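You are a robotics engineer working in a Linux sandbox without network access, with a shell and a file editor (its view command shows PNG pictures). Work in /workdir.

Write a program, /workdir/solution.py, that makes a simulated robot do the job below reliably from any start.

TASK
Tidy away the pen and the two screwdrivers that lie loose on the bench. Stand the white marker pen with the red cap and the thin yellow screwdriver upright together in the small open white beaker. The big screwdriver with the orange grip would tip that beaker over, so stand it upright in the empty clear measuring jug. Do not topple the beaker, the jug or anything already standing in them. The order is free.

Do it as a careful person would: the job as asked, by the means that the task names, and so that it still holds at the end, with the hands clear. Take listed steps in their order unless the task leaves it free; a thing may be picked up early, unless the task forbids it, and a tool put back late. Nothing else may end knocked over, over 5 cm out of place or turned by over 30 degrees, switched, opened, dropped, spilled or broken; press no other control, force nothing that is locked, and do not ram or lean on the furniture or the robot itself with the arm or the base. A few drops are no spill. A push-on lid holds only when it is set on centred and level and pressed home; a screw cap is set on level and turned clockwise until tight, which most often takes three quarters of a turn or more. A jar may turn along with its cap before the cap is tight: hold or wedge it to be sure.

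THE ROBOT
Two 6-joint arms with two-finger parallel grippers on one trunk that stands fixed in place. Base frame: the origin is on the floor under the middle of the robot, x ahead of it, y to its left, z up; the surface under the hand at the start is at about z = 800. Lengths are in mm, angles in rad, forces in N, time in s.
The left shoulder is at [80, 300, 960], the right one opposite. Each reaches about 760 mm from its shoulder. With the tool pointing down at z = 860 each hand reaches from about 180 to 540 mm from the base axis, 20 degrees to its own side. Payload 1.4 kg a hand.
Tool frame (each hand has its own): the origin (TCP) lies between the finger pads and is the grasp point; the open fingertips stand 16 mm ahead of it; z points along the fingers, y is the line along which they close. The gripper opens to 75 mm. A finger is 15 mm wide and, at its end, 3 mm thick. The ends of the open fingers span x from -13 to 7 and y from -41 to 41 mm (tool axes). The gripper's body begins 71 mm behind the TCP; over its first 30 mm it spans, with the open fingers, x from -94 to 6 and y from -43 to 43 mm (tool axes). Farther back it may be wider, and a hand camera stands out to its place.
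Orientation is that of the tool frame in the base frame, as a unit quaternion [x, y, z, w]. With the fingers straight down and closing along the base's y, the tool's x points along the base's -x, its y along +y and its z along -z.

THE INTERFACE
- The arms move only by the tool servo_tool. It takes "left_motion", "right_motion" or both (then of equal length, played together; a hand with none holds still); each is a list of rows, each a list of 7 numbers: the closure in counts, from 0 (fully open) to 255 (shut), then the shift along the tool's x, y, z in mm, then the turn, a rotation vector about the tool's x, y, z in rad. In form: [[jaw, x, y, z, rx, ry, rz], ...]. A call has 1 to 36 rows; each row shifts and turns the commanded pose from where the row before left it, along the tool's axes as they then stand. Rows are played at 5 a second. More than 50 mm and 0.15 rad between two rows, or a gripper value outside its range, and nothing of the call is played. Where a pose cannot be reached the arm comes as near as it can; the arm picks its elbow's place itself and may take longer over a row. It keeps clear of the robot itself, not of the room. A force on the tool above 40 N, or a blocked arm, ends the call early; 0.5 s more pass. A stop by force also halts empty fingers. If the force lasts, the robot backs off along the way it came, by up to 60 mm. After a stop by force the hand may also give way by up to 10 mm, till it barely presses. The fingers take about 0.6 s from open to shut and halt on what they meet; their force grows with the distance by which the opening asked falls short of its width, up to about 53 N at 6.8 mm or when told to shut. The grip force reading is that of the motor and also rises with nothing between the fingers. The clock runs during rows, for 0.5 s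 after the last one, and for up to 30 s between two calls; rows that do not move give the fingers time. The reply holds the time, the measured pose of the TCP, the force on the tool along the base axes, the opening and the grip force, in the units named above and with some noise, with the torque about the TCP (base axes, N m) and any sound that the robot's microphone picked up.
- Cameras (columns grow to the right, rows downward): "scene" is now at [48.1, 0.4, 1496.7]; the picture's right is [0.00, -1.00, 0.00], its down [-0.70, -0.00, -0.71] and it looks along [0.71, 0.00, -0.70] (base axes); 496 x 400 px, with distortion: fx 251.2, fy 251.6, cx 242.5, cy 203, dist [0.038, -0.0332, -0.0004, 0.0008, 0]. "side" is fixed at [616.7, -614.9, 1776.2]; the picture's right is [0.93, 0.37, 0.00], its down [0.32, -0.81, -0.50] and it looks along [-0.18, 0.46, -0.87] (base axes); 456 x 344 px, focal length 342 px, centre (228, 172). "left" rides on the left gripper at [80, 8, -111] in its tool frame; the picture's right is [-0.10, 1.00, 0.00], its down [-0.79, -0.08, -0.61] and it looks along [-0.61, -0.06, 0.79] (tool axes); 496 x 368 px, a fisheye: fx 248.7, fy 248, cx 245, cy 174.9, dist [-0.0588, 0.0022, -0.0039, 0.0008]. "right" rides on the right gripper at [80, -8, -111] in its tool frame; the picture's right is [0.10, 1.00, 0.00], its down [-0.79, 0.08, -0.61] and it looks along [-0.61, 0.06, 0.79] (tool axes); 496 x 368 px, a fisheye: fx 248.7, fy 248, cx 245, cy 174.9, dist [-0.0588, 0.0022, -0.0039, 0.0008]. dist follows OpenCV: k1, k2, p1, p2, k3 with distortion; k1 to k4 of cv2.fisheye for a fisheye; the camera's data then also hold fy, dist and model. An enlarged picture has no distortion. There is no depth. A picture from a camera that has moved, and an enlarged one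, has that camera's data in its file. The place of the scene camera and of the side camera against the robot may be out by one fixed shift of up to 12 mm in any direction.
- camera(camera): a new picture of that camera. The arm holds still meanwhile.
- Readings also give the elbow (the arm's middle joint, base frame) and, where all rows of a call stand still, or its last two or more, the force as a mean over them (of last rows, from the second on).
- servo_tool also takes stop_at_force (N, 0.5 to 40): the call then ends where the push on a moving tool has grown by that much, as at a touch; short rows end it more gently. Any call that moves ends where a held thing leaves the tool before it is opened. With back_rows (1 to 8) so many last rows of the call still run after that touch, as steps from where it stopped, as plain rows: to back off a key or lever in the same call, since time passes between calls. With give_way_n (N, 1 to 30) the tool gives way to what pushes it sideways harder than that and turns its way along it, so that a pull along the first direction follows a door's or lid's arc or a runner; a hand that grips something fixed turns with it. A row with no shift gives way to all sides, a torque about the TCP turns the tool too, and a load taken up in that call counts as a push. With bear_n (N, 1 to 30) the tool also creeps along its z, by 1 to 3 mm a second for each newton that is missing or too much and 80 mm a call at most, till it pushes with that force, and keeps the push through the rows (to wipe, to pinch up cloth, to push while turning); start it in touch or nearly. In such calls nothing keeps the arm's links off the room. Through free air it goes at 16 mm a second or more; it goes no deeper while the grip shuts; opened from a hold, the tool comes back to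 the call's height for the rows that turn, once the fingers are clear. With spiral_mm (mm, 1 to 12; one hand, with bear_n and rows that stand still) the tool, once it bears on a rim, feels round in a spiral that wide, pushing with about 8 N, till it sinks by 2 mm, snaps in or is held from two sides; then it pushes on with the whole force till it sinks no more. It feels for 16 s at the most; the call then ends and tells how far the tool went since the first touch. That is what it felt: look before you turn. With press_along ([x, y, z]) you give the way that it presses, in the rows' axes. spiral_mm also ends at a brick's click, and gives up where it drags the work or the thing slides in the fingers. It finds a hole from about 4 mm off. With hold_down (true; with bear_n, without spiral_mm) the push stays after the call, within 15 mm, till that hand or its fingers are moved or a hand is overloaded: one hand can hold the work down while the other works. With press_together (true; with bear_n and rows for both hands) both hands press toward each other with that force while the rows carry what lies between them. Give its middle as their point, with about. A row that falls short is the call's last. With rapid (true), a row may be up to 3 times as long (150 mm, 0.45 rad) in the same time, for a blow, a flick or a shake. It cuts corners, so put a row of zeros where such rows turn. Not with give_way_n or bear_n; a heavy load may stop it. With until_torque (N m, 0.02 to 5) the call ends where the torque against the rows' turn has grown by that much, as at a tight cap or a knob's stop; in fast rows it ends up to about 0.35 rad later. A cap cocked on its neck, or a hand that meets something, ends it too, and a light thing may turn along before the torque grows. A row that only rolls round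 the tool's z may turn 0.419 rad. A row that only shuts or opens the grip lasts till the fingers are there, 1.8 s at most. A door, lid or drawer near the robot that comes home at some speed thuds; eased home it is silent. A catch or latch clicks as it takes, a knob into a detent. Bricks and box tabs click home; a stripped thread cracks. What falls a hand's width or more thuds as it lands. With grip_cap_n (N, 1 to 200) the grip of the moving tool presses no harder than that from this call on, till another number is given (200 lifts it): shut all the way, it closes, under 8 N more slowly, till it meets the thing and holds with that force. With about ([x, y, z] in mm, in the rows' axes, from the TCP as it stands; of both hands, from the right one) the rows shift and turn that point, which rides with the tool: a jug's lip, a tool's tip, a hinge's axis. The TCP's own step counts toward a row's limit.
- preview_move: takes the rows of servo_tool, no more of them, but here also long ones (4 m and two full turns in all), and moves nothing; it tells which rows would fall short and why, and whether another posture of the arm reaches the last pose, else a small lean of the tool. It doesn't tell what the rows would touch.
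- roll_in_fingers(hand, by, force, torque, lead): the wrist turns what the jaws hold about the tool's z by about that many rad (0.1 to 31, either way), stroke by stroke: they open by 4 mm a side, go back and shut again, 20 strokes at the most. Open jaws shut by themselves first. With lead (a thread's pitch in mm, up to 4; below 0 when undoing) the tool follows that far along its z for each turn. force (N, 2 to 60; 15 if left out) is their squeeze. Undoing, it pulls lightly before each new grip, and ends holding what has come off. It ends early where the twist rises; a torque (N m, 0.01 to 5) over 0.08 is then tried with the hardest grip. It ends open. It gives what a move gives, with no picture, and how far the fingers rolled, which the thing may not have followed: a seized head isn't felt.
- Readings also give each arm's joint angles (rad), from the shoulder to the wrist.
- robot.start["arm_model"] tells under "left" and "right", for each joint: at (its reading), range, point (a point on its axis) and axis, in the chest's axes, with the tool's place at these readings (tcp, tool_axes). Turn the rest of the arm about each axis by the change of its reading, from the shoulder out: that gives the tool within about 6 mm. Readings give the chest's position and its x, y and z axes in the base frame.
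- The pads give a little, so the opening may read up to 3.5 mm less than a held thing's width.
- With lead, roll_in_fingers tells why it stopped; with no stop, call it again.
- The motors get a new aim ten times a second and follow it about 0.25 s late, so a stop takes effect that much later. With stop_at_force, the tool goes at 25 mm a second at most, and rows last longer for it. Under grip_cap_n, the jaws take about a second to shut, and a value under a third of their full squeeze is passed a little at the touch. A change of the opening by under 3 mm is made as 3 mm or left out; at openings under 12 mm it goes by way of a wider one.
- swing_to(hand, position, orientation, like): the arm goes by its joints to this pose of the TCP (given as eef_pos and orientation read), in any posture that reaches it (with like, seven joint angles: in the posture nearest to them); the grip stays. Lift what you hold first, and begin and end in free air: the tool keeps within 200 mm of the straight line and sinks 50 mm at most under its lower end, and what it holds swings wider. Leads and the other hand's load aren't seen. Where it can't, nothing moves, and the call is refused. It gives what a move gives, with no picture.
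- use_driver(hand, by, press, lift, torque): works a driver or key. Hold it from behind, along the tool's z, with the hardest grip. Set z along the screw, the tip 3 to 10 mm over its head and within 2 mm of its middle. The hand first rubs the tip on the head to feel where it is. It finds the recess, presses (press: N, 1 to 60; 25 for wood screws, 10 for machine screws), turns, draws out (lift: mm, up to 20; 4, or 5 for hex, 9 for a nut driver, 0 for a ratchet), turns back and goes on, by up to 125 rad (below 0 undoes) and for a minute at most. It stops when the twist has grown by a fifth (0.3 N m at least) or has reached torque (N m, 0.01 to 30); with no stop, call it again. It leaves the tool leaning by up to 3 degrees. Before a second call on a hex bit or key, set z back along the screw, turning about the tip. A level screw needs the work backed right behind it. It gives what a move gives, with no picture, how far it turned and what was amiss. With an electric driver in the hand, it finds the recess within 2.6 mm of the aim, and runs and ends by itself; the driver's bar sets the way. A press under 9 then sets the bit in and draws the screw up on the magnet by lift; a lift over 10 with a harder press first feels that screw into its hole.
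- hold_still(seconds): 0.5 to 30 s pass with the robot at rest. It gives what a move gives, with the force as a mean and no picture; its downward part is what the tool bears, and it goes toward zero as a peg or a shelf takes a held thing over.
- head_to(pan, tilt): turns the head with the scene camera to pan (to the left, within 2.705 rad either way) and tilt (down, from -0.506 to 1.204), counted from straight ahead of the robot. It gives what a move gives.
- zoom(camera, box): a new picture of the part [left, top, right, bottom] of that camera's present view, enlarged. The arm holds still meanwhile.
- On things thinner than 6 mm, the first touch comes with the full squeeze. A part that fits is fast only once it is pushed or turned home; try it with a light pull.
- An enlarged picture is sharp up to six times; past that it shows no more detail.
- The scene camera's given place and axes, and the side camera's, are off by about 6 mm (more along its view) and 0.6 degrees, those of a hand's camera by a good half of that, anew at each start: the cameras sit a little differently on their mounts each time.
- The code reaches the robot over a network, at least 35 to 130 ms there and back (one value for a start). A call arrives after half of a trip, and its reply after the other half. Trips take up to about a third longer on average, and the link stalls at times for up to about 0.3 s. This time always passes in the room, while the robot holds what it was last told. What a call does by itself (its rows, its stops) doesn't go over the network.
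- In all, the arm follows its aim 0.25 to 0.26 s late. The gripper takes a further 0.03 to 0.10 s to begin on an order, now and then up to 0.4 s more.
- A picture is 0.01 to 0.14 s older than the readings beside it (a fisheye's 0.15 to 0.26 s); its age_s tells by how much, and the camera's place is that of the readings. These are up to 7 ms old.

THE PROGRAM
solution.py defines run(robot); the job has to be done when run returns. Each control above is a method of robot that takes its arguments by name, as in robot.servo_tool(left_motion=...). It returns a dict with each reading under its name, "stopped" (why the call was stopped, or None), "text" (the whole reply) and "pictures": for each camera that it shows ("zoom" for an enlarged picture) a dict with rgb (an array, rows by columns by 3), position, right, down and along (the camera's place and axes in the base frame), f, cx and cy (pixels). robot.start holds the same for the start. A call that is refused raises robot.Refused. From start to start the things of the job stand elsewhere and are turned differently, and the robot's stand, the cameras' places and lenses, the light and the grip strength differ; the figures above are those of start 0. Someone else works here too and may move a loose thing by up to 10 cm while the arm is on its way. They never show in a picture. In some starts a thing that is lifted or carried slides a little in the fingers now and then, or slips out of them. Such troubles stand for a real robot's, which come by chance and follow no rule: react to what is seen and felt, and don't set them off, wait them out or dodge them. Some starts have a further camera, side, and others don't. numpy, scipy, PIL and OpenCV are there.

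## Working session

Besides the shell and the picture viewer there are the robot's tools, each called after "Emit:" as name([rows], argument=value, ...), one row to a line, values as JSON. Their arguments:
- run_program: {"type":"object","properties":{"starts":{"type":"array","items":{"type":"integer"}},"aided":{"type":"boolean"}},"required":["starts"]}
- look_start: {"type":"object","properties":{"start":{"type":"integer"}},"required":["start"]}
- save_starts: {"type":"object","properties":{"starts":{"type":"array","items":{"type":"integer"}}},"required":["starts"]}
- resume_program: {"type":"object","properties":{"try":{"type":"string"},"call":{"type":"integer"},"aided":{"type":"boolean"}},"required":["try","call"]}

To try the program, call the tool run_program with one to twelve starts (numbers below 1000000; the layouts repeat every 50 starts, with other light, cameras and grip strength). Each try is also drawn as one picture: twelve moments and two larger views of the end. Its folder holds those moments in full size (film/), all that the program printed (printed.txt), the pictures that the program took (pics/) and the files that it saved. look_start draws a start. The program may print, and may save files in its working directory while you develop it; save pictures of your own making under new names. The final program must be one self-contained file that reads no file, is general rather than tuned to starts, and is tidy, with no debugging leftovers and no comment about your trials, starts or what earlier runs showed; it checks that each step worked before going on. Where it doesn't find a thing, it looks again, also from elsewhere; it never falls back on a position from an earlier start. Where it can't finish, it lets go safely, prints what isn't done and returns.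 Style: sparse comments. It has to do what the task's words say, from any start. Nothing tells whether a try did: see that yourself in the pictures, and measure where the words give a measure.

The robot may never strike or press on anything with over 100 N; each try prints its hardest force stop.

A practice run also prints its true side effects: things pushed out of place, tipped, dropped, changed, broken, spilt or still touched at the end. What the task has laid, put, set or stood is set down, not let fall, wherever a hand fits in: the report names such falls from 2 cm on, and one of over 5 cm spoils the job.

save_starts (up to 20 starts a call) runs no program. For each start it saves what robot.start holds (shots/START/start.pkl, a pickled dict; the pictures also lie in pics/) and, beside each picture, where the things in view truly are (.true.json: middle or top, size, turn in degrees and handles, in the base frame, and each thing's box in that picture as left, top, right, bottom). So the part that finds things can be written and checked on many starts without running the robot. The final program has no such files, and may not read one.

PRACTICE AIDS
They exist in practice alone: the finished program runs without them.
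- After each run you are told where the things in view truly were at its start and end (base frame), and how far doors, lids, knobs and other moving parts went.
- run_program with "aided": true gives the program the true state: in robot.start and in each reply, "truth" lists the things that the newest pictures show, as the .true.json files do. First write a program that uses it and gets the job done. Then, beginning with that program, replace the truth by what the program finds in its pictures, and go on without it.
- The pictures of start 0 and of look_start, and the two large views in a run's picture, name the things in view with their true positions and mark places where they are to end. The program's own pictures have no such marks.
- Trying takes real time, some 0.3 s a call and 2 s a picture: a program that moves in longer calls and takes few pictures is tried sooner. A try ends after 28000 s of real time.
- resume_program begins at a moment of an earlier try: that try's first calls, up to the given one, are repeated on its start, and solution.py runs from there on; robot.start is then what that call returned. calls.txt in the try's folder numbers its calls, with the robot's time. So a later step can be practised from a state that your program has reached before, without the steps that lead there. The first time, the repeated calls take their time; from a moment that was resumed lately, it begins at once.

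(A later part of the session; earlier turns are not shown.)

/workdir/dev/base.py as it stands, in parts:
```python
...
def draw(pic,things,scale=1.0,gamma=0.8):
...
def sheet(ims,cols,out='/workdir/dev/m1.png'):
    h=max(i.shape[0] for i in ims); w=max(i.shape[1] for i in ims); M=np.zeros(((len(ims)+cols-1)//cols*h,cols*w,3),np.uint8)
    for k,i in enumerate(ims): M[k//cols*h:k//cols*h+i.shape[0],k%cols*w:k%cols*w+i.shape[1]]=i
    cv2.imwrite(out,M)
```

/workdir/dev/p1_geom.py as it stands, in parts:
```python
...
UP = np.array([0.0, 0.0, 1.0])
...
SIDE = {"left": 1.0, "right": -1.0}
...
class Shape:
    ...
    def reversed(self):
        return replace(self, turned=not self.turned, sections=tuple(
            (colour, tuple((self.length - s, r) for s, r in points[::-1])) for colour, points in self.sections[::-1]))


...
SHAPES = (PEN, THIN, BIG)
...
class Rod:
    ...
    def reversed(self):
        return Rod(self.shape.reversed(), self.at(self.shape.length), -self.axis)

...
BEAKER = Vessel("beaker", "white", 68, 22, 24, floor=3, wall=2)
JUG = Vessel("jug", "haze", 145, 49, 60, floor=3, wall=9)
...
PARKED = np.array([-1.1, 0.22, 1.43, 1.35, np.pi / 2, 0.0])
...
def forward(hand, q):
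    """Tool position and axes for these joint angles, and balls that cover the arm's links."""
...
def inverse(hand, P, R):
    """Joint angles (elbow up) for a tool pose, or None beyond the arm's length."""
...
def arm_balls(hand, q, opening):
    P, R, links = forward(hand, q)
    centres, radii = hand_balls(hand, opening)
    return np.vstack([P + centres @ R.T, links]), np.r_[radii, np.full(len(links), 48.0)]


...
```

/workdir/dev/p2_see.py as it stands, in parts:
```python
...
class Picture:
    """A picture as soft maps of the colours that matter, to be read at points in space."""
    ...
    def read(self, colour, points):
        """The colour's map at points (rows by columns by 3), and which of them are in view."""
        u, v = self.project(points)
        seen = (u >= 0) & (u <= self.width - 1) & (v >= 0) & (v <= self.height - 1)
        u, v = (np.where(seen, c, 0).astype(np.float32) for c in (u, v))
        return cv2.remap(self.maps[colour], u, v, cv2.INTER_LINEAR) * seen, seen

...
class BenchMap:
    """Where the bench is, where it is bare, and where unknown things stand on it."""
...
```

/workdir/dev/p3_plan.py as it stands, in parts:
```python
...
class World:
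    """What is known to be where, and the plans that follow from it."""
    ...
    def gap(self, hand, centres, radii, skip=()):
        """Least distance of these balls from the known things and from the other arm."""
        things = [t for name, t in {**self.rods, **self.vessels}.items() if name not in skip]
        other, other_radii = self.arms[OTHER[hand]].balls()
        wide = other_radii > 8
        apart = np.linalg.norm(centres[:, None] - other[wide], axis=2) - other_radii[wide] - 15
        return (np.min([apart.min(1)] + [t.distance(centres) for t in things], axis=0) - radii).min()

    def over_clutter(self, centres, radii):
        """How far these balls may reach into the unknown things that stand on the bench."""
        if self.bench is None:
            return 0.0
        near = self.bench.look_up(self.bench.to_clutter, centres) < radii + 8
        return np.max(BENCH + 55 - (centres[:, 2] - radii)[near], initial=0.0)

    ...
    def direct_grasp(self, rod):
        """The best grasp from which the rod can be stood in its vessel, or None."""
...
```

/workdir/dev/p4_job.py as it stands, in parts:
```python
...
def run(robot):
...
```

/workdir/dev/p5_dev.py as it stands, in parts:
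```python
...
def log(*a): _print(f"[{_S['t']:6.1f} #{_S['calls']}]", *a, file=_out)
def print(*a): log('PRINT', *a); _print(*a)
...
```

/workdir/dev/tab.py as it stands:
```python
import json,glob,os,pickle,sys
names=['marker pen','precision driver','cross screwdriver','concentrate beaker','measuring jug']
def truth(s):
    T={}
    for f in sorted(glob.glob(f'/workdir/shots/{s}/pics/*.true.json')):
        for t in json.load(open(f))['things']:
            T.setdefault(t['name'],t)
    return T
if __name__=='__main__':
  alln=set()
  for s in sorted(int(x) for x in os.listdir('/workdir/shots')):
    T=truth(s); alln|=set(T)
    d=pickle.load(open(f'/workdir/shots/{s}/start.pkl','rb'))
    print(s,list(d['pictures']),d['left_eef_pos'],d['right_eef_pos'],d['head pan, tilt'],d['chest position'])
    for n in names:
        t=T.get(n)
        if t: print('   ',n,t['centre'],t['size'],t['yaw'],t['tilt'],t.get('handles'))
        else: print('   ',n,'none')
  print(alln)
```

```bash
cd /workdir/runs; head -75 008_start13/out.txt | cut -c1-220; echo; grep -v find_ 008_start2/out.txt | head -64 | cut -c1-220
```

```text
[  13.8 #11]     find_vessel beaker q 0.92 d [ 0.1 -0.3  0. ] at [583.8 123.  800. ] ('err', array([18.8, -5. ])) #0
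[  13.8 #12]     find_vessel jug q 0.73 d [1.  0.8 0. ] at [538.1 -66.3 800. ] ('err', array([11.8, -5.5])) #1
[  13.8 #13]     find_lying marker pen q 0.86 d [-1.2 -0.5  0. ] dtip [-1.8 -0.5  0. ] ang 0.5 c [518.5 201.3 809. ] ('err', array([13.5, -6.7,  0. ])) #2
[  13.8 #14]     find_lying thin screwdriver q 1.00 d [-0.5 -0.2  0. ] dtip [-0.7 -0.2  0. ] ang 0.1 c [447.3 383.1 805.4] ('err', array([16.3, -7.9,  0.4])) #3
[  13.8 #15]     find_lying big screwdriver q 0.89 d [-0.4 -0.2  0. ] dtip [-0.6 -0.4  0. ] ang 0.1 c [ 509.8 -250.8  816.5] ('err', array([ 9.8, -0.8,  1.5])) #4
[  13.8 #15] survey left ['marker pen', 'thin screwdriver', 'big screwdriver'] shift [0. 0. 0.] (1.6s)
[  13.8 #15] choose_grasp marker pen left turned=False slant 12 cost 0.00 later 0.04 lay None (0.4s)
[  22.9 #19]     come_over marker pen q 0.88 d [-16.2   9.4   0. ] dtip [-13.8   9.4   0. ] ang 1.7 c [502.7 210.6 809. ] ('err', array([-2.3,  2.6,  0. ])) #6
[  25.3 #23]     come_over marker pen q 0.88 d [0.5 2.2 0. ] dtip [0.1 2.2 0. ] ang 0.2 c [503.1 212.8 809. ] ('err', array([-1.9,  4.8,  0. ])) #7
[  26.2 #24] come_over  (0.2s)
[  34.4 #34] descend height 0.8 off [ 0.2 -0.6  0.8] lag [ -2.9  -1.9 -12.4] (0.0s)
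[  35.1 #36]     pick marker pen q 0.92 d [ 0.6 -2.6  0. ] dtip [-0.2 -2.6  0. ] ang 0.6 c [503.6 210.2 809.8] ('err', array([-1.4,  2.2,  0.8])) #8
[  39.3 #40]     see_in_hand marker pen q 0.99 d [-2.8 -3.3 -1.3] dtip [-4.2 -2.8  8.6] ang 5.2 c [489.9 206.2 848.1] ('err', array([-1.1,  1.2,  4.1])) #9
[  39.3 #40] pick pinch 113.0 at [0.  2.7 9.7] axis [-0.99, -0.02, -0.12] w 19.0 (0.2s)
[  54.2 #45]     see_in_hand marker pen q 0.59 d [-1.5 -0.3 -1.3] dtip [-3.8  4.1 -0.5] ang 2.5 c [566.1 154.4 965.5] ('err', array([0.1, 4.4, 0.5])) #10
[  54.2 #46]     check_vessel beaker q 0.97 d [0.  0.2 0. ] at [567.4 134.8 800. ] ('err', array([2.4, 6.8])) #11
[  54.2 #46]     see_over_vessel marker pen q 0.85 d [-3.  6.  0.] dtip [ 3.5 -4.7 -1.4] ang 6.3 c [565.8 156.  964.9] ('err', array([-0.2,  6. , -0.1])) #12
[  58.8 #51]     see_in_hand marker pen q 0.62 d [ 0.7 -0.6  1.1] dtip [-5.9  3.7  2.3] ang 4.0 c [577.4 113.5 951.7] ('err', array([1.4, 1.5, 0.7])) #13
[  58.8 #52]     check_vessel beaker q 0.81 d [0.6 0.3 0. ] at [571.  129.1 800. ] ('err', array([6. , 1.1])) #14
[  58.8 #52]     see_over_vessel marker pen q 0.74 d [-0.3  0.1  0. ] dtip [ 5.3 -4.6 -1.2] ang 3.7 c [579.4 111.7 951.2] ('err', array([ 3.4, -0.3,  0.2])) #15
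[  58.8 #52] aim_at_vessel pinch 113.0 cost 0.00 spot [0. 0. 3.] axis [0.06, -0.11, 0.99] z [0.47, -0.83, -0.3] shift [-13.1   5.5   0. ] (0.7s)
[  66.9 #61] descend height 1.2 off [ 2.3 -0.2  1.2] lag [ -3.9   2.3 -13.1] (0.0s)
[  67.6 #63]     check_vessel beaker q 0.87 d [ 3.4 -1.8  0. ] at [574.7 127.2 800. ] ('err', array([5.7, 0.2])) #16
[  69.1 #64] stand  (0.8s)
[  78.3 #66] withdraw  (0.0s)
[  78.3 #69]     find_vessel beaker q 0.86 d [-0.1  0.1  0. ] at [575.1 127.8 800. ] ('err', array([6.1, 0.8])) #17
[  78.3 #70]     find_vessel jug q 0.73 d [-0.1  0.9  0. ] at [524.5 -61.4 800. ] ('err', array([-1.8, -0.7])) #18
[  78.3 #71]     fit_standing marker pen q 0.96 d [ 3.3 -3.6  0. ] dtip [ 3.3 -3.6  0. ] ang 0.8 c [582.2 115.9 869.9] ('err', array([ 6.2, -0.1, -2.1])) #19
[  78.3 #72]     find_lying thin screwdriver q 0.74 d [-0.3  0.1  0. ] dtip [-0.5  0.1  0. ] ang 0.1 c [443.1 338.3 805.4] ('err', array([ 12.1, -52.7,   0.4])) #20
[  78.3 #73]     find_lying big screwdriver q 0.89 d [-0.3 -0.3  0. ] dtip [-0.6 -0.5  0. ] ang 0.1 c [ 496.8 -245.3  816.5] ('err', array([-3.2,  4.7,  1.5])) #21
[  78.3 #73] survey left ['thin screwdriver', 'big screwdriver'] shift [-13.1   5.5   0. ] (1.4s)
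[  78.3 #73] choose_grasp thin screwdriver left turned=False slant 19 cost 0.00 later 0.85 lay None (0.5s)
[  85.6 #77]     come_over thin screwdriver q 0.70 d [-3.7  3.5  0. ] dtip [-0.8  4.   0. ] ang 2.2 c [439.9 341.9 805.4] ('err', array([  8.9, -49.1,   0.4])) #23
[  86.4 #78] come_over  (0.1s)
[  93.3 #86] descend height 1.5 off [ 0.4 -0.6  1.5] lag [ -4.6   0.1 -14.7] (0.0s)
[  94.1 #88]     pick thin screwdriver q 0.69 d [0.1 1.9 0. ] dtip [-0.1  1.9  0. ] ang 0.2 c [440.  343.8 806.9] ('err', array([  9. , -47.2,   1.9])) #24
[  98.5 #92]     see_in_hand thin screwdriver q 0.55 d [-1.3 -2.2 -0.6] dtip [-3.3 -2.5  3.9] ang 2.8 c [429.1 337.  844.5] ('err', array([  9.1, -48. ,   3.5])) #25
[  98.5 #92] pick pinch 104.1 at [ 0.   1.7 13.1] axis [-0.96, -0.02, -0.29] w 10.5 (0.2s)
[ 111.4 #96]     see_in_hand thin screwdriver q 0.64 d [-0.9 -1.1  1.1] dtip [-1.  -2.3  1.2] ang 0.7 c [575.4 183.6 958.3] ('err', array([ -6.6,  -4.4, -44.7])) #26
[ 111.4 #97]     check_vessel beaker q 0.91 d [0.  0.2 0. ] at [570.4 131.3 800. ] ('err', array([1.4, 4.3])) #27
[ 111.4 #97]     see_over_vessel thin screwdriver q 0.62 d [-10.9   0.4   0. ] dtip [-6.5  2.8 -0.8] ang 2.8 c [566.2 184.9 958. ] ('err', array([-15.8,  -3.1, -45. ])) #28
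[ 119.2 #107]     see_in_hand thin screwdriver q 0.64 d [ 0.7 -1.3 -0. ] dtip [ -3.7 -15.7   3.1] ang 8.6 c [592.6 141.4 948.7] ('err', array([ -8.4, -10.6, -43.3])) #29
[ 119.2 #108]     check_vessel beaker q 0.91 d [-0.3 -0.3  0. ] at [581.  130.6 800. ] ('err', array([12. ,  3.6])) #30
[ 119.2 #108]     see_over_vessel thin screwdriver q 0.69 d [-2.5  1.3  0. ] dtip [11.2 14.7 -4.1] ang 10.9 c [595.1 147.7 947.2] ('err', array([ -5.9,  -4.3, -44.8])) #31
[ 126.4 #117]     see_in_hand thin screwdriver q 0.63 d [ 0.2 -3.9 -0.9] dtip [-11.6  -8.1   2.2] ang 7.3 c [591.6 141.4 951.6] ('err', array([-12.4, -10.6, -43.4])) #32
[ 126.4 #118]     check_vessel beaker q 0.91 d [0.3 0.1 0. ] at [583.8 129.4 800. ] ('err', array([14.8,  2.4])) #33
[ 126.4 #118]     see_over_vessel thin screwdriver q 0.64 d [0.1 4.3 0. ] dtip [16.2  7.7 -3.7] ang 9.4 c [597.7 147.  950.2] ('err', array([ -6.3,  -5. , -44.8])) #34
[ 126.4 #118] aim_at_vessel pinch 102.6 cost 0.84 spot [-10.4   6.    3. ] axis [0.16, 0.08, 0.98] z [0.22, -0.93, -0.29] shift [-4.4  2.8  0. ] (0.8s)
[ 137.0 #130] descend height -9.7 off [-0.7 -1.  -9.7] lag [-3.2 -1.  -5.9] (0.1s)
[ 137.8 #132]     check_vessel beaker q 0.84 d [-0.3  1.7  0. ] at [583.5 126.9 800. ] ('err', array([14.5, -2.1])) #35
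[ 139.3 #133] stand  (0.9s)
[ 148.3 #135] withdraw  (0.1s)
[ 148.3 #138]     find_vessel beaker q 0.82 d [-1.   0.3  0. ] at [583.5 127.2 800. ] ('err', array([14.5, -1.8])) #36
[ 148.3 #139]     find_vessel jug q 0.74 d [0.2 1.  0. ] at [533.2 -63.8 800. ] ('err', array([ 6.9, -3.1])) #37
[ 148.3 #140]     fit_standing marker pen q 0.98 d [-2.3 -0.7  0. ] dtip [-2.3 -0.7  0. ] ang 4.0 c [589.4 116.5 869.2] ('err', array([13.4, -1.5, -2.8])) #38
[ 148.3 #141]     fit_standing thin screwdriver q 0.98 d [13.1  3.5  0. ] dtip [13.1  3.5  0. ] ang 29.2 c [566.  130.7 864. ] ('err', array([-14. ,  -8.3,  -4. ])) #39
[ 148.3 #142]     find_lying big screwdriver q 0.89 d [-0.4 -0.3  0. ] dtip [-0.7 -0.4  0. ] ang 0.1 c [ 505.3 -248.   816.5] ('err', array([5.3, 2. , 1.5])) #40
[ 148.3 #142] survey left ['big screwdriver'] shift [-4.4  2.8  0. ] (2.2s)
[ 148.3 #142] choose_grasp big screwdriver right turned=False slant 12 cost 0.22 later 0.42 lay None (1.0s)
[ 148.3 #142] come_over SETBACK no clear way for the right arm
[ 157.8 #144] withdraw  (0.0s)
[ 157.8 #144] PRINT Setback: no clear way for the right arm.
[ 157.8 #147]     find_vessel beaker q 0.81 d [-1.1  0.4  0. ] at [583.3 127.1 800. ] ('err', array([14.3, -1.9])) #42
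[ 157.8 #148]     find_vessel jug q 0.73 d [0.3 0.9 0. ] at [533.5 -63.5 800. ] ('err', array([ 7.2, -2.8])) #43
[ 157.8 #149]     fit_standing marker pen q 0.97 d [-1.5 -1.   0. ] dtip [-1.5 -1.   0. ] ang 3.6 c [589.6 116.3 869.3] ('err', array([13.6, -1.7, -2.7])) #44
[ 157.8 #150]     fit_standing thin screwdriver q 0.98 d [12.4  1.6  0. ] dtip [12.4  1.6  0. ] ang 28.5 c [565.4 129.9 864.2] ('err', array([-14.6,  -9.1,  -3.8])) #45
[ 157.8 #151]     find_lying big screwdriver q 0.89 d [-0.3 -0.3  0. ] dtip [-0.7 -0.6  0. ] ang 0.3 c [ 505.4 -248.1  816.5] ('err', array([5.4, 1.9, 1.5])) #46
[ 157.8 #151] survey left ['big screwdriver'] shift [-4.4  2.8  0. ] (1.2s)
[ 157.8 #151] choose_grasp big screwdriver right turned=False slant 12 cost 0.22 later 0.42 lay None (0.5s)
[ 157.8 #151] come_over SETBACK no clear way for the right arm
[ 164.4 #153] withdraw  (0.0s)
[ 164.4 #153] PRINT Setback: no clear way for the right arm.
[ 164.4 #156]     find_vessel beaker q 0.81 d [-0.8  0.5  0. ] at [583.4 127.2 800. ] ('err', array([14.4, -1.8])) #48
[ 164.4 #157]     find_vessel jug q 0.73 d [ 0.5 -0.3  0. ] at [533.6 -64.5 800. ] ('err', array([ 7.2, -3.7])) #49
[ 164.4 #158]     fit_standing marker pen q 0.97 d [-2.2 -1.   0. ] dtip [-2.2 -1.   0. ] ang 3.9 c [589.4 116.4 869.3] ('err', array([13.4, -1.6, -2.7])) #50

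[  13.6 #15] survey left ['marker pen', 'thin screwdriver', 'big screwdriver'] shift [0. 0. 0.] (1.5s)
[  13.6 #15] choose_grasp marker pen left turned=True slant 5 cost 0.56 later 0.44 lay None (0.2s)
[  21.4 #19]     come_over marker pen q 0.94 d [10.5 -2.8  0. ] dtip [11.  -3.7  0. ] ang 0.7 c [469.5 360.8 809. ] ('err', array([ 6.5, -1.2,  0. ])) #6
[  26.1 #26]     come_over marker pen q 0.97 d [ 0.3 -0.   0. ] dtip [ 0.4 -0.2  0. ] ang 0.2 c [469.8 360.7 809. ] ('err', array([ 6.8, -1.3,  0. ])) #7
[  27.0 #27] come_over  (0.2s)
[  33.8 #35] descend height 0.7 off [ 1.3 -0.1  0.7] lag [ -1.4  -1.4 -13. ] (0.0s)
[  34.5 #37]     pick marker pen q 0.94 d [-1.5  0.1  0. ] dtip [-1.4  0.   0. ] ang 0.1 c [468.3 360.8 809.8] ('err', array([ 5.3, -1.2,  0.8])) #8
[  39.0 #41]     see_in_hand marker pen q 0.94 d [ 0.9 -2.  -0.1] dtip [ 0.  -0.5  1.9] ang 1.3 c [464.5 367.3 853.4] ('err', array([3.5, 0.3, 1.4])) #9
[  39.0 #41] pick pinch 110.7 at [ 0.  -2.1  8.7] axis [-1.0, -0.01, -0.05] w 15.6 (0.2s)
[  50.4 #46]     see_in_hand marker pen q 0.47 d [ 1.1 -1.5 -0.4] dtip [ 1.1 -5.8 -0.8] ang 2.3 c [466.7  77.5 963.8] ('err', array([-7.3, -4.5,  8.8])) #10
[  50.4 #47]     check_vessel beaker q 1.00 d [ 0.  -0.1  0. ] at [464.3  63.8 800. ] ('err', array([ 8.3, -4.2])) #11
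[  50.4 #47]     see_over_vessel marker pen q 0.90 d [ 9.8 -2.5  0. ] dtip [7.  0.3 0.4] ang 2.1 c [475.5  76.1 964. ] ('err', array([ 1.5, -5.9,  9. ])) #12
[  55.6 #53]     see_in_hand marker pen q 0.48 d [-0.4 -1.   0.9] dtip [ 2.  -7.4  0.2] ang 3.6 c [464.9  46.  949.5] ('err', array([-8.1, -6. ,  8.5])) #13
[  55.6 #54]     check_vessel beaker q 0.92 d [-0.8 -0.   0. ] at [453.7  66.3 800. ] ('err', array([-2.3, -1.7])) #14
[  55.6 #54]     see_over_vessel marker pen q 0.92 d [0.8 0.3 0. ] dtip [-2.   5.2  0.6] ang 2.9 c [464.6  48.2 949.7] ('err', array([-8.4, -3.8,  8.7])) #15
[  55.6 #54] aim_at_vessel pinch 109.7 cost 0.23 spot [0. 0. 3.] axis [0.06, -0.11, 0.99] z [0.09, -0.98, -0.18] shift [-0.  -0.3  0. ] (0.8s)
[  58.3 #57] descend height 73.5 off [  5.7 -11.1  73.5] lag [ -2.8   3.3 -18.1] (0.0s)
[  60.1 #58] stand SETBACK the marker pen met something on its way into the beaker
[  71.5 #63]     see_in_hand marker pen q 0.94 d [-0.9 -3.4 -0.7] dtip [-1.6 -2.2  0.9] ang 1.1 c [469.1 355.2 857.4] ('err', array([4.1, 1.2, 0.4])) #16
[  78.3 #71] descend height 0.4 off [1.1 0.7 0.4] lag [-1.   1.8 -7.5] (0.0s)
[  81.0 #73] lay  (0.2s)
[  87.3 #75] withdraw  (0.0s)
[  87.3 #75] PRINT Setback: the marker pen met something on its way into the beaker.
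[  87.3 #80]     fit_standing marker pen q 0.24 d [ 6.7 -5.   0. ] dtip [ 6.7 -5.   0. ] ang 14.4 c [448.1  50.3 868.6] ('err', array([ -15.9, -306.7,   59.6])) #19
[  87.3 #83] survey left ['marker pen', 'thin screwdriver', 'big screwdriver'] shift [-0.  -0.3  0. ] (1.5s)
[  87.3 #83] choose_grasp marker pen left turned=True slant 5 cost 0.60 later 0.44 lay None (0.2s)
[  95.1 #87]     come_over marker pen q 0.97 d [10.1 -3.   0. ] dtip [10.8 -4.2  0. ] ang 1.0 c [470.7 355.8 809. ] ('err', array([ 6.7, -1.2,  0. ])) #24
[  97.5 #91]     come_over marker pen q 0.97 d [ 0.7 -0.4  0. ] dtip [ 0.6 -0.3  0. ] ang 0.1 c [471.4 355.4 809. ] ('err', array([ 7.4, -1.6,  0. ])) #25
[  98.3 #92] come_over  (0.2s)
[ 104.3 #99] descend height 1.2 off [1.3 0.1 1.2] lag [ -0.9  -1.9 -10. ] (0.0s)
[ 105.1 #101]     pick marker pen q 0.96 d [-2.4  1.1  0. ] dtip [-2.3  0.9  0. ] ang 0.1 c [469.  356.5 810.3] ('err', array([ 5. , -0.5,  1.3])) #26
[ 109.4 #105]     see_in_hand marker pen q 0.94 d [ 1.9 -1.5  0.3] dtip [ 2.  -1.6  3.2] ang 1.5 c [466.1 357.  851.7] ('err', array([4.1, 0. , 2.7])) #27
[ 109.4 #105] pick pinch 109.9 at [ 0.  -2.2  8.2] axis [-1.0, 0.0, -0.05] w 15.6 (0.2s)
[ 120.9 #110]     see_in_hand marker pen q 0.37 d [ 1.7 -1.9 -0.6] dtip [ 2.1 -7.4 -1.1] ang 2.9 c [466.2  74.3 964.7] ('err', array([-6.8, -4.7,  8.7])) #28
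[ 120.9 #111]     check_vessel beaker q 1.00 d [-0.2 -0.2  0. ] at [463.9  62.4 800. ] ('err', array([ 7.9, -4.6])) #29
[ 120.9 #111]     see_over_vessel marker pen q 0.92 d [ 9.1 -3.8 -0. ] dtip [6.9 0.5 0.5] ang 2.5 c [474.4  72.2 964.9] ('err', array([ 1.4, -6.8,  8.9])) #30
[ 130.0 #122]     see_in_hand marker pen q 0.42 d [ 1.9 -2.6  0.9] dtip [  9.8 -18.3  -0.2] ang 9.2 c [468.5  41.1 949.3] ('err', array([ -1.5, -12.9,  11.3])) #31
[ 130.0 #123]     check_vessel beaker q 0.91 d [-0.4 -0.9  0. ] at [454.5  65.3 800. ] ('err', array([-1.5, -1.7])) #32
[ 130.0 #123]     see_over_vessel marker pen q 0.88 d [-5.4  3.1  0. ] dtip [-11.7  19.3   1.1] ang 9.2 c [460.7  50.3 949.7] ('err', array([-9.3, -3.7, 11.7])) #33
[ 134.1 #129]     see_in_hand marker pen q 0.39 d [ 1.4 -0.9  0.3] dtip [  5.7 -16.2  -0.3] ang 8.4 c [473.4  38.7 948.9] ('err', array([ -0.6, -12.3,  10.9])) #34
[ 134.1 #130]     check_vessel beaker q 0.92 d [-0.8  0.7  0. ] at [459.1  62.8 800. ] ('err', array([ 3.1, -4.2])) #35
[ 134.1 #130]     see_over_vessel marker pen q 0.90 d [-1.9 -0.4  0. ] dtip [-5.5 14.7  0.6] ang 8.3 c [470.2  43.9 949.2] ('err', array([-3.8, -7.1, 11.2])) #36
[ 138.3 #136]     see_in_hand marker pen q 0.39 d [ 0.1 -0.2  0.4] dtip [  3.4 -13.4  -0.3] ang 7.2 c [471.5  41.6 947.5] ('err', array([ -0.5, -11.4,  11.5])) #37
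[ 138.3 #137]     check_vessel beaker q 0.90 d [-1.3  1.3  0. ] at [459.7  64.5 800. ] ('err', array([ 4.7, -4.5])) #38
[ 138.3 #137]     see_over_vessel marker pen q 0.90 d [-0.5 -0.3  0. ] dtip [-4.1 12.7  0.8] ang 7.2 c [469.7  46.2 947.8] ('err', array([-2.3, -6.8, 11.8])) #39
[ 138.3 #137] aim_at_vessel pinch 107.4 cost 0.48 spot [0. 0. 3.] axis [0.06, -0.11, 0.99] z [0.48, -0.86, -0.18] shift [ 9.2 -2.   0. ] (1.5s)
[ 141.1 #140] descend height 76.3 off [ 7.9 -9.  76.3] lag [ -2.6   4.5 -17.2] (0.0s)
[ 142.9 #141] stand SETBACK the marker pen met something on its way into the beaker
[ 153.2 #146]     see_in_hand marker pen q 0.94 d [-0.2 -2.5 -0.2] dtip [-0.8 -1.6  3.6] ang 2.1 c [472.2 351.2 858.2] ('err', array([5.2, 1.2, 1.2])) #40
[ 161.3 #156] descend height -0.3 off [-2.3 -1.4 -0.3] lag [  2.4   3.9 -10.8] (0.0s)
[ 163.6 #158] lay  (0.2s)
[ 170.2 #160] withdraw  (0.0s)
[ 170.2 #160] PRINT Setback: the marker pen met something on its way into the beaker.
[ 170.2 #165]     fit_standing marker pen q 0.24 d [ 6.9 -5.2  0. ] dtip [ 6.9 -5.2  0. ] ang 14.3 c [455.9  50.7 868.6] ('err', array([  -7.1, -299.3,   59.6])) #43
[ 170.2 #168] survey left ['marker pen', 'thin screwdriver', 'big screwdriver'] shift [ 9.2 -2.   0. ] (1.4s)
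[ 170.2 #168] choose_grasp thin screwdriver left turned=True slant -10 cost 0.06 later 0.60 lay [530.9 227.2 816.8] (1.0s)
[ 180.2 #172]     come_over thin screwdriver q 0.98 d [-4.7 -5.2  0. ] dtip [-4.8 -5.3  0. ] ang 0.1 c [422.5 162.7 805.4] ('err', array([-0.5, -7.3,  0.4])) #48
[ 181.9 #175]     come_over thin screwdriver q 0.99 d [ 0.2 -0.1  0. ] dtip [ 0.  -0.2  0. ] ang 0.1 c [422.7 162.6 805.4] ('err', array([-0.3, -7.4,  0.4])) #49
[ 182.8 #176] come_over  (0.2s)
[ 189.5 #184] descend height 0.3 off [ 0.6 -0.3  0.3] lag [ -2.9   1.6 -14.5] (0.0s)
[ 190.2 #186]     pick thin screwdriver q 0.92 d [-2.7  3.9  0. ] dtip [-2.7  3.9  0. ] ang 0.1 c [420.  166.5 805.7] ('err', array([-3. , -3.5,  0.7])) #50
[ 194.9 #190]     see_in_hand thin screwdriver q 0.91 d [-0.7 -2.   0.2] dtip [-0.2 -1.7  1.8] ang 2.1 c [413.  161.5 842.4] ('err', array([-2. , -4.5,  0.4])) #51
[ 194.9 #190] pick pinch 45.2 at [ 0.  -1.9 11.4] axis [-0.98, -0.01, 0.22] w 10.6 (0.2s)
[ 198.9 #193]     see_in_hand thin screwdriver q 0.90 d [ 0.1 -1.3  0.1] dtip [-0.1 -1.4  0.6] ang 0.7 c [528.5 202.1 852.8] ('err', array([-1.5, -0.9, -0.2])) #52
```

```bash
cd /workdir/dev; grep -n -B6 -A1 "out of the right" ../runs/008_start2/out.txt | head -30 | cut -c1-200; cat >> base.py <<'EOF'
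SH={s.name:s for s in SHAPES}
def unpic(d):
    d=dict(d); d['rgb']=cv2.imdecode(d['rgb'],1); return Picture(d)
def unrod(t): return Rod(SH[t[0]].reversed() if t[1] else SH[t[0]],t[2],t[3])
def unves(t): return replace(BEAKER if t[0]=='beaker' else JUG,foot=t[1],handle=t[2])
class FakeArm:
    def __init__(s,h): s.hand=h; s.q=PARKED; s.width=75
    def balls(s): return arm_balls(s.hand,s.q,s.width)
def world_from(e):
    w=World({h:FakeArm(h) for h in SIDE}); pics=[unpic(p) for p in e['pics']]
    for t in e['things']:
        if len(t)==4: w.rods[t[0]]=unrod(t)
        else: w.vessels[t[0]]=unves(t)
    w.bench=BenchMap(pics,[*w.rods.values(),*w.vessels.values()]); w.eye=pics[0].eye; return w
def load(run): return pickle.load(open(glob.glob(f'/workdir/runs/{run}*/log.pkl')[-1] if not run[0]=='s' else sorted(glob.glob(f'/workdir/runs/*_{run}/log.pkl'))[-1],'rb'))
def show(L,idx,cols=4,scale=0.8,out='/workdir/dev/m1.png'):
    ims=[]
    for i in idx:
        e=L[i]
        if e['tag']=='map': ims+=[draw(unpic(p),[unrod(t) if len(t)==4 else unves(t) for t in e['things']],scale) for p in e['pics']]; continue
        im=draw(unpic(e['pic']),[unrod(e['fit']) if 'fit' in e else unves(e['vessel'])],scale)
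        cv2.putText(im,f"{i} {e['tag']} {e['q']:.2f}",(4,14),0,0.45,(0,255,255),1); ims.append(im)
    sheet(ims,cols,out)
EOF
cat > t5.py <<'EOF'
exec(open('/workdir/dev/base.py').read())
L=load('008_start13'); e=[e for e in L if e['tag']=='map'][-1]; w=world_from(e)
g=w.direct_grasp(w.rods['big screwdriver']); goal=inverse('right',g.P+50*UP,g.R); print(goal.round(2).tolist(),g.P,g.R[:,2].round(2).tolist())
for t in np.linspace(0,1,16):
    q=PARKED+t*(goal-PARKED); c,r=arm_balls('right',q,63)
    print(round(t,2),forward('right',q)[0],round(w.gap('right',c,r),1),round((c[:,2]-r).min()-810,1),w.over_clutter(c,r))
EOF
python t5.py
```

```text
112-[ 280.0 #266]     find_lying marker pen q 0.89 d [-0.3 -0.7  0. ] dtip [-0.5 -0.3  0. ] ang 0.3 c [462.9 348.7 809. ] ('err', array([-0.1, -1.3,  0. ])) #74
113-[ 280.0 #267]     fit_standing thin screwdriver q 0.97 d [ 9.  13.2  0. ] dtip [ 9.  13.2  0. ] ang 15.4 c [461.3  50.5 861.6] ('err', array([ 1.3, -5.5, -1.4])) #75
114-[ 280.0 #268]     find_lying big screwdriver q 0.77 d [0.5 0.4 0. ] dtip [0.5 0.4 0. ] ang 0.0 c [ 416.8 -379.   816.5] ('err', array([ -6.2, -14. ,   1.5])) #76
115-[ 280.0 #268] survey left ['marker pen', 'big screwdriver'] shift [ 3.3 -3.   0. ] (1.3s)
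116-[ 280.0 #268] choose_grasp big screwdriver right turned=False slant 26 cost 1.26 later 0.31 lay None (0.3s)
117-[ 288.9 #272]     come_over big screwdriver q 0.68 d [-4.  -3.7  0. ] dtip [  1.  -14.7   0. ] ang 5.7 c [ 413.6 -384.5  816.5] ('err', array([ -9.4, -19.5,   1.5])) #78
118:[ 288.9 #272] come_over SETBACK a pose is out of the right arm's reach
119-[ 296.4 #274] withdraw  (0.0s)
120:[ 296.4 #274] PRINT Setback: a pose is out of the right arm's reach.
121-[ 296.4 #277]     find_vessel beaker q 0.91 d [-0.8 -0.6  0. ] at [454.1  64.1 800. ] ('err', array([-4.9, -3.9])) #79
--
124-[ 296.4 #280]     find_lying marker pen q 0.90 d [-0.3 -0.7  0. ] dtip [-0.8  0.1  0. ] ang 0.6 c [456.6 349.6 809. ] ('err', array([-6.4, -0.4,  0. ])) #82
125-[ 296.4 #281]     fit_standing thin screwdriver q 0.97 d [ 7.7 13.2  0. ] dtip [ 7.7 13.2  0. ] ang 15.2 c [454.6  51.5 861.7] ('err', array([-5.4, -4.5, -1.3])) #83
126-[ 296.4 #282]     find_lying big screwdriver q 0.77 d [0.3 0.4 0. ] dtip [0.4 0.3 0. ] ang 0.1 c [ 410.6 -378.   816.5] ('err', array([-12.4, -13. ,   1.5])) #84
127-[ 296.4 #282] survey left ['marker pen', 'big screwdriver'] shift [-2.8 -2.   0. ] (1.4s)
128-[ 296.4 #282] choose_grasp big screwdriver right turned=False slant 26 cost 1.10 later 0.31 lay None (0.3s)
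129-[ 305.1 #286]     come_over big screwdriver q 0.66 d [ 2.7 -4.6  0. ] dtip [  7.7 -15.6   0. ] ang 5.6 c [ 414.2 -384.5  816.5] ('err', array([ -8.8, -19.5,   1.5])) #86
130:[ 305.1 #286] come_over SETBACK a pose is out of the right arm's reach
131-[ 312.6 #288] withdraw  (0.1s)
132:[ 312.6 #288] PRINT Setback: a pose is out of the right arm's reach.
133-[ 312.6 #291]     find_vessel beaker q 0.92 d [-1.2 -0.6  0. ] at [454.5  64.1 800. ] ('err', array([-4.5, -3.9])) #87
--
161-[ 372.2 #352]     fit_standing marker pen q 0.95 d [-3.4 -2.7  0. ] dtip [-3.4 -2.7  0. ] ang 3.6 c [457.4  67.7 870.2] ('err', array([-4.6, -4.3, -0.8])) #107
162-[ 372.2 #353]     fit_standing thin screwdriver q 0.96 d [11.6  6.4  0. ] dtip [11.6  6.4  0. ] ang 14.5 c [466.1  46.8 862.5] ('err', array([ 1.1, -5.2, -0.5])) #108
163-[ 372.2 #354]     find_lying big screwdriver q 0.77 d [0.5 0.6 0. ] dtip [0.4 0.8 0. ] ang 0.1 c [ 415.8 -376.5  816.5] ('err', array([ -7.2, -11.5,   1.5])) #109
164-[ 372.2 #354] survey left ['big screwdriver'] shift [ 2.1 -0.7  0. ] (1.1s)
165-[ 372.2 #354] choose_grasp big screwdriver right turned=False slant 26 cost 1.29 later 0.31 lay None (0.3s)
166-[ 379.9 #357]     come_over big screwdriver q 0.68 d [-2.6 -6.1  0. ] dtip [  2.4 -17.2   0. ] ang 5.7 c [ 414.1 -384.5  816.5] ('err', array([ -8.9, -19.5,   1.5])) #111
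167:[ 379.9 #357] come_over SETBACK a pose is out of the right arm's reach
168-[ 387.4 #359] withdraw  (0.0s)
[0.43, 0.37, 1.91, 0.61, 1.72, -1.81] [ 459.2 -191.5  820.4] [0.29, -0.04, -0.96]
0.0 [ 203.8 -582.5 1014.1] 443.7 184.7 0.0
0.07 [ 229.2 -575.4 1003. ] 417.1 172.7 0.0
0.13 [ 254.9 -565.9  992.1] 385.8 160.9 0.0
0.2 [ 280.7 -554.1  981.5] 347.0 149.3 0.0
0.27 [ 306.2 -539.5  971. ] 308.5 137.9 0.0
0.33 [ 331.4 -522.1  960.7] 273.9 126.9 0.0
0.4 [ 355.7 -501.6  950.7] 243.4 116.1 0.0
0.47 [ 378.8 -478.   940.9] 216.3 105.8 0.0
0.53 [ 400.2 -451.2  931.3] 192.4 95.8 0.0
0.6 [ 419.4 -421.3  922. ] 161.2 86.2 0.0
0.67 [ 435.8 -388.4  912.9] 140.3 76.8 0.0
0.73 [ 449.  -352.7  904. ] 108.8 67.5 0.0
0.8 [ 458.3 -314.7  895.4] 71.4 58.6 0.0
0.87 [ 463.4 -274.8  886.9] 29.5 50.1 0.0
0.93 [ 463.8 -233.5  878.6] 17.1 41.9 0.0
1.0 [ 459.2 -191.5  870.4] 23.0 34.1 0.0
```

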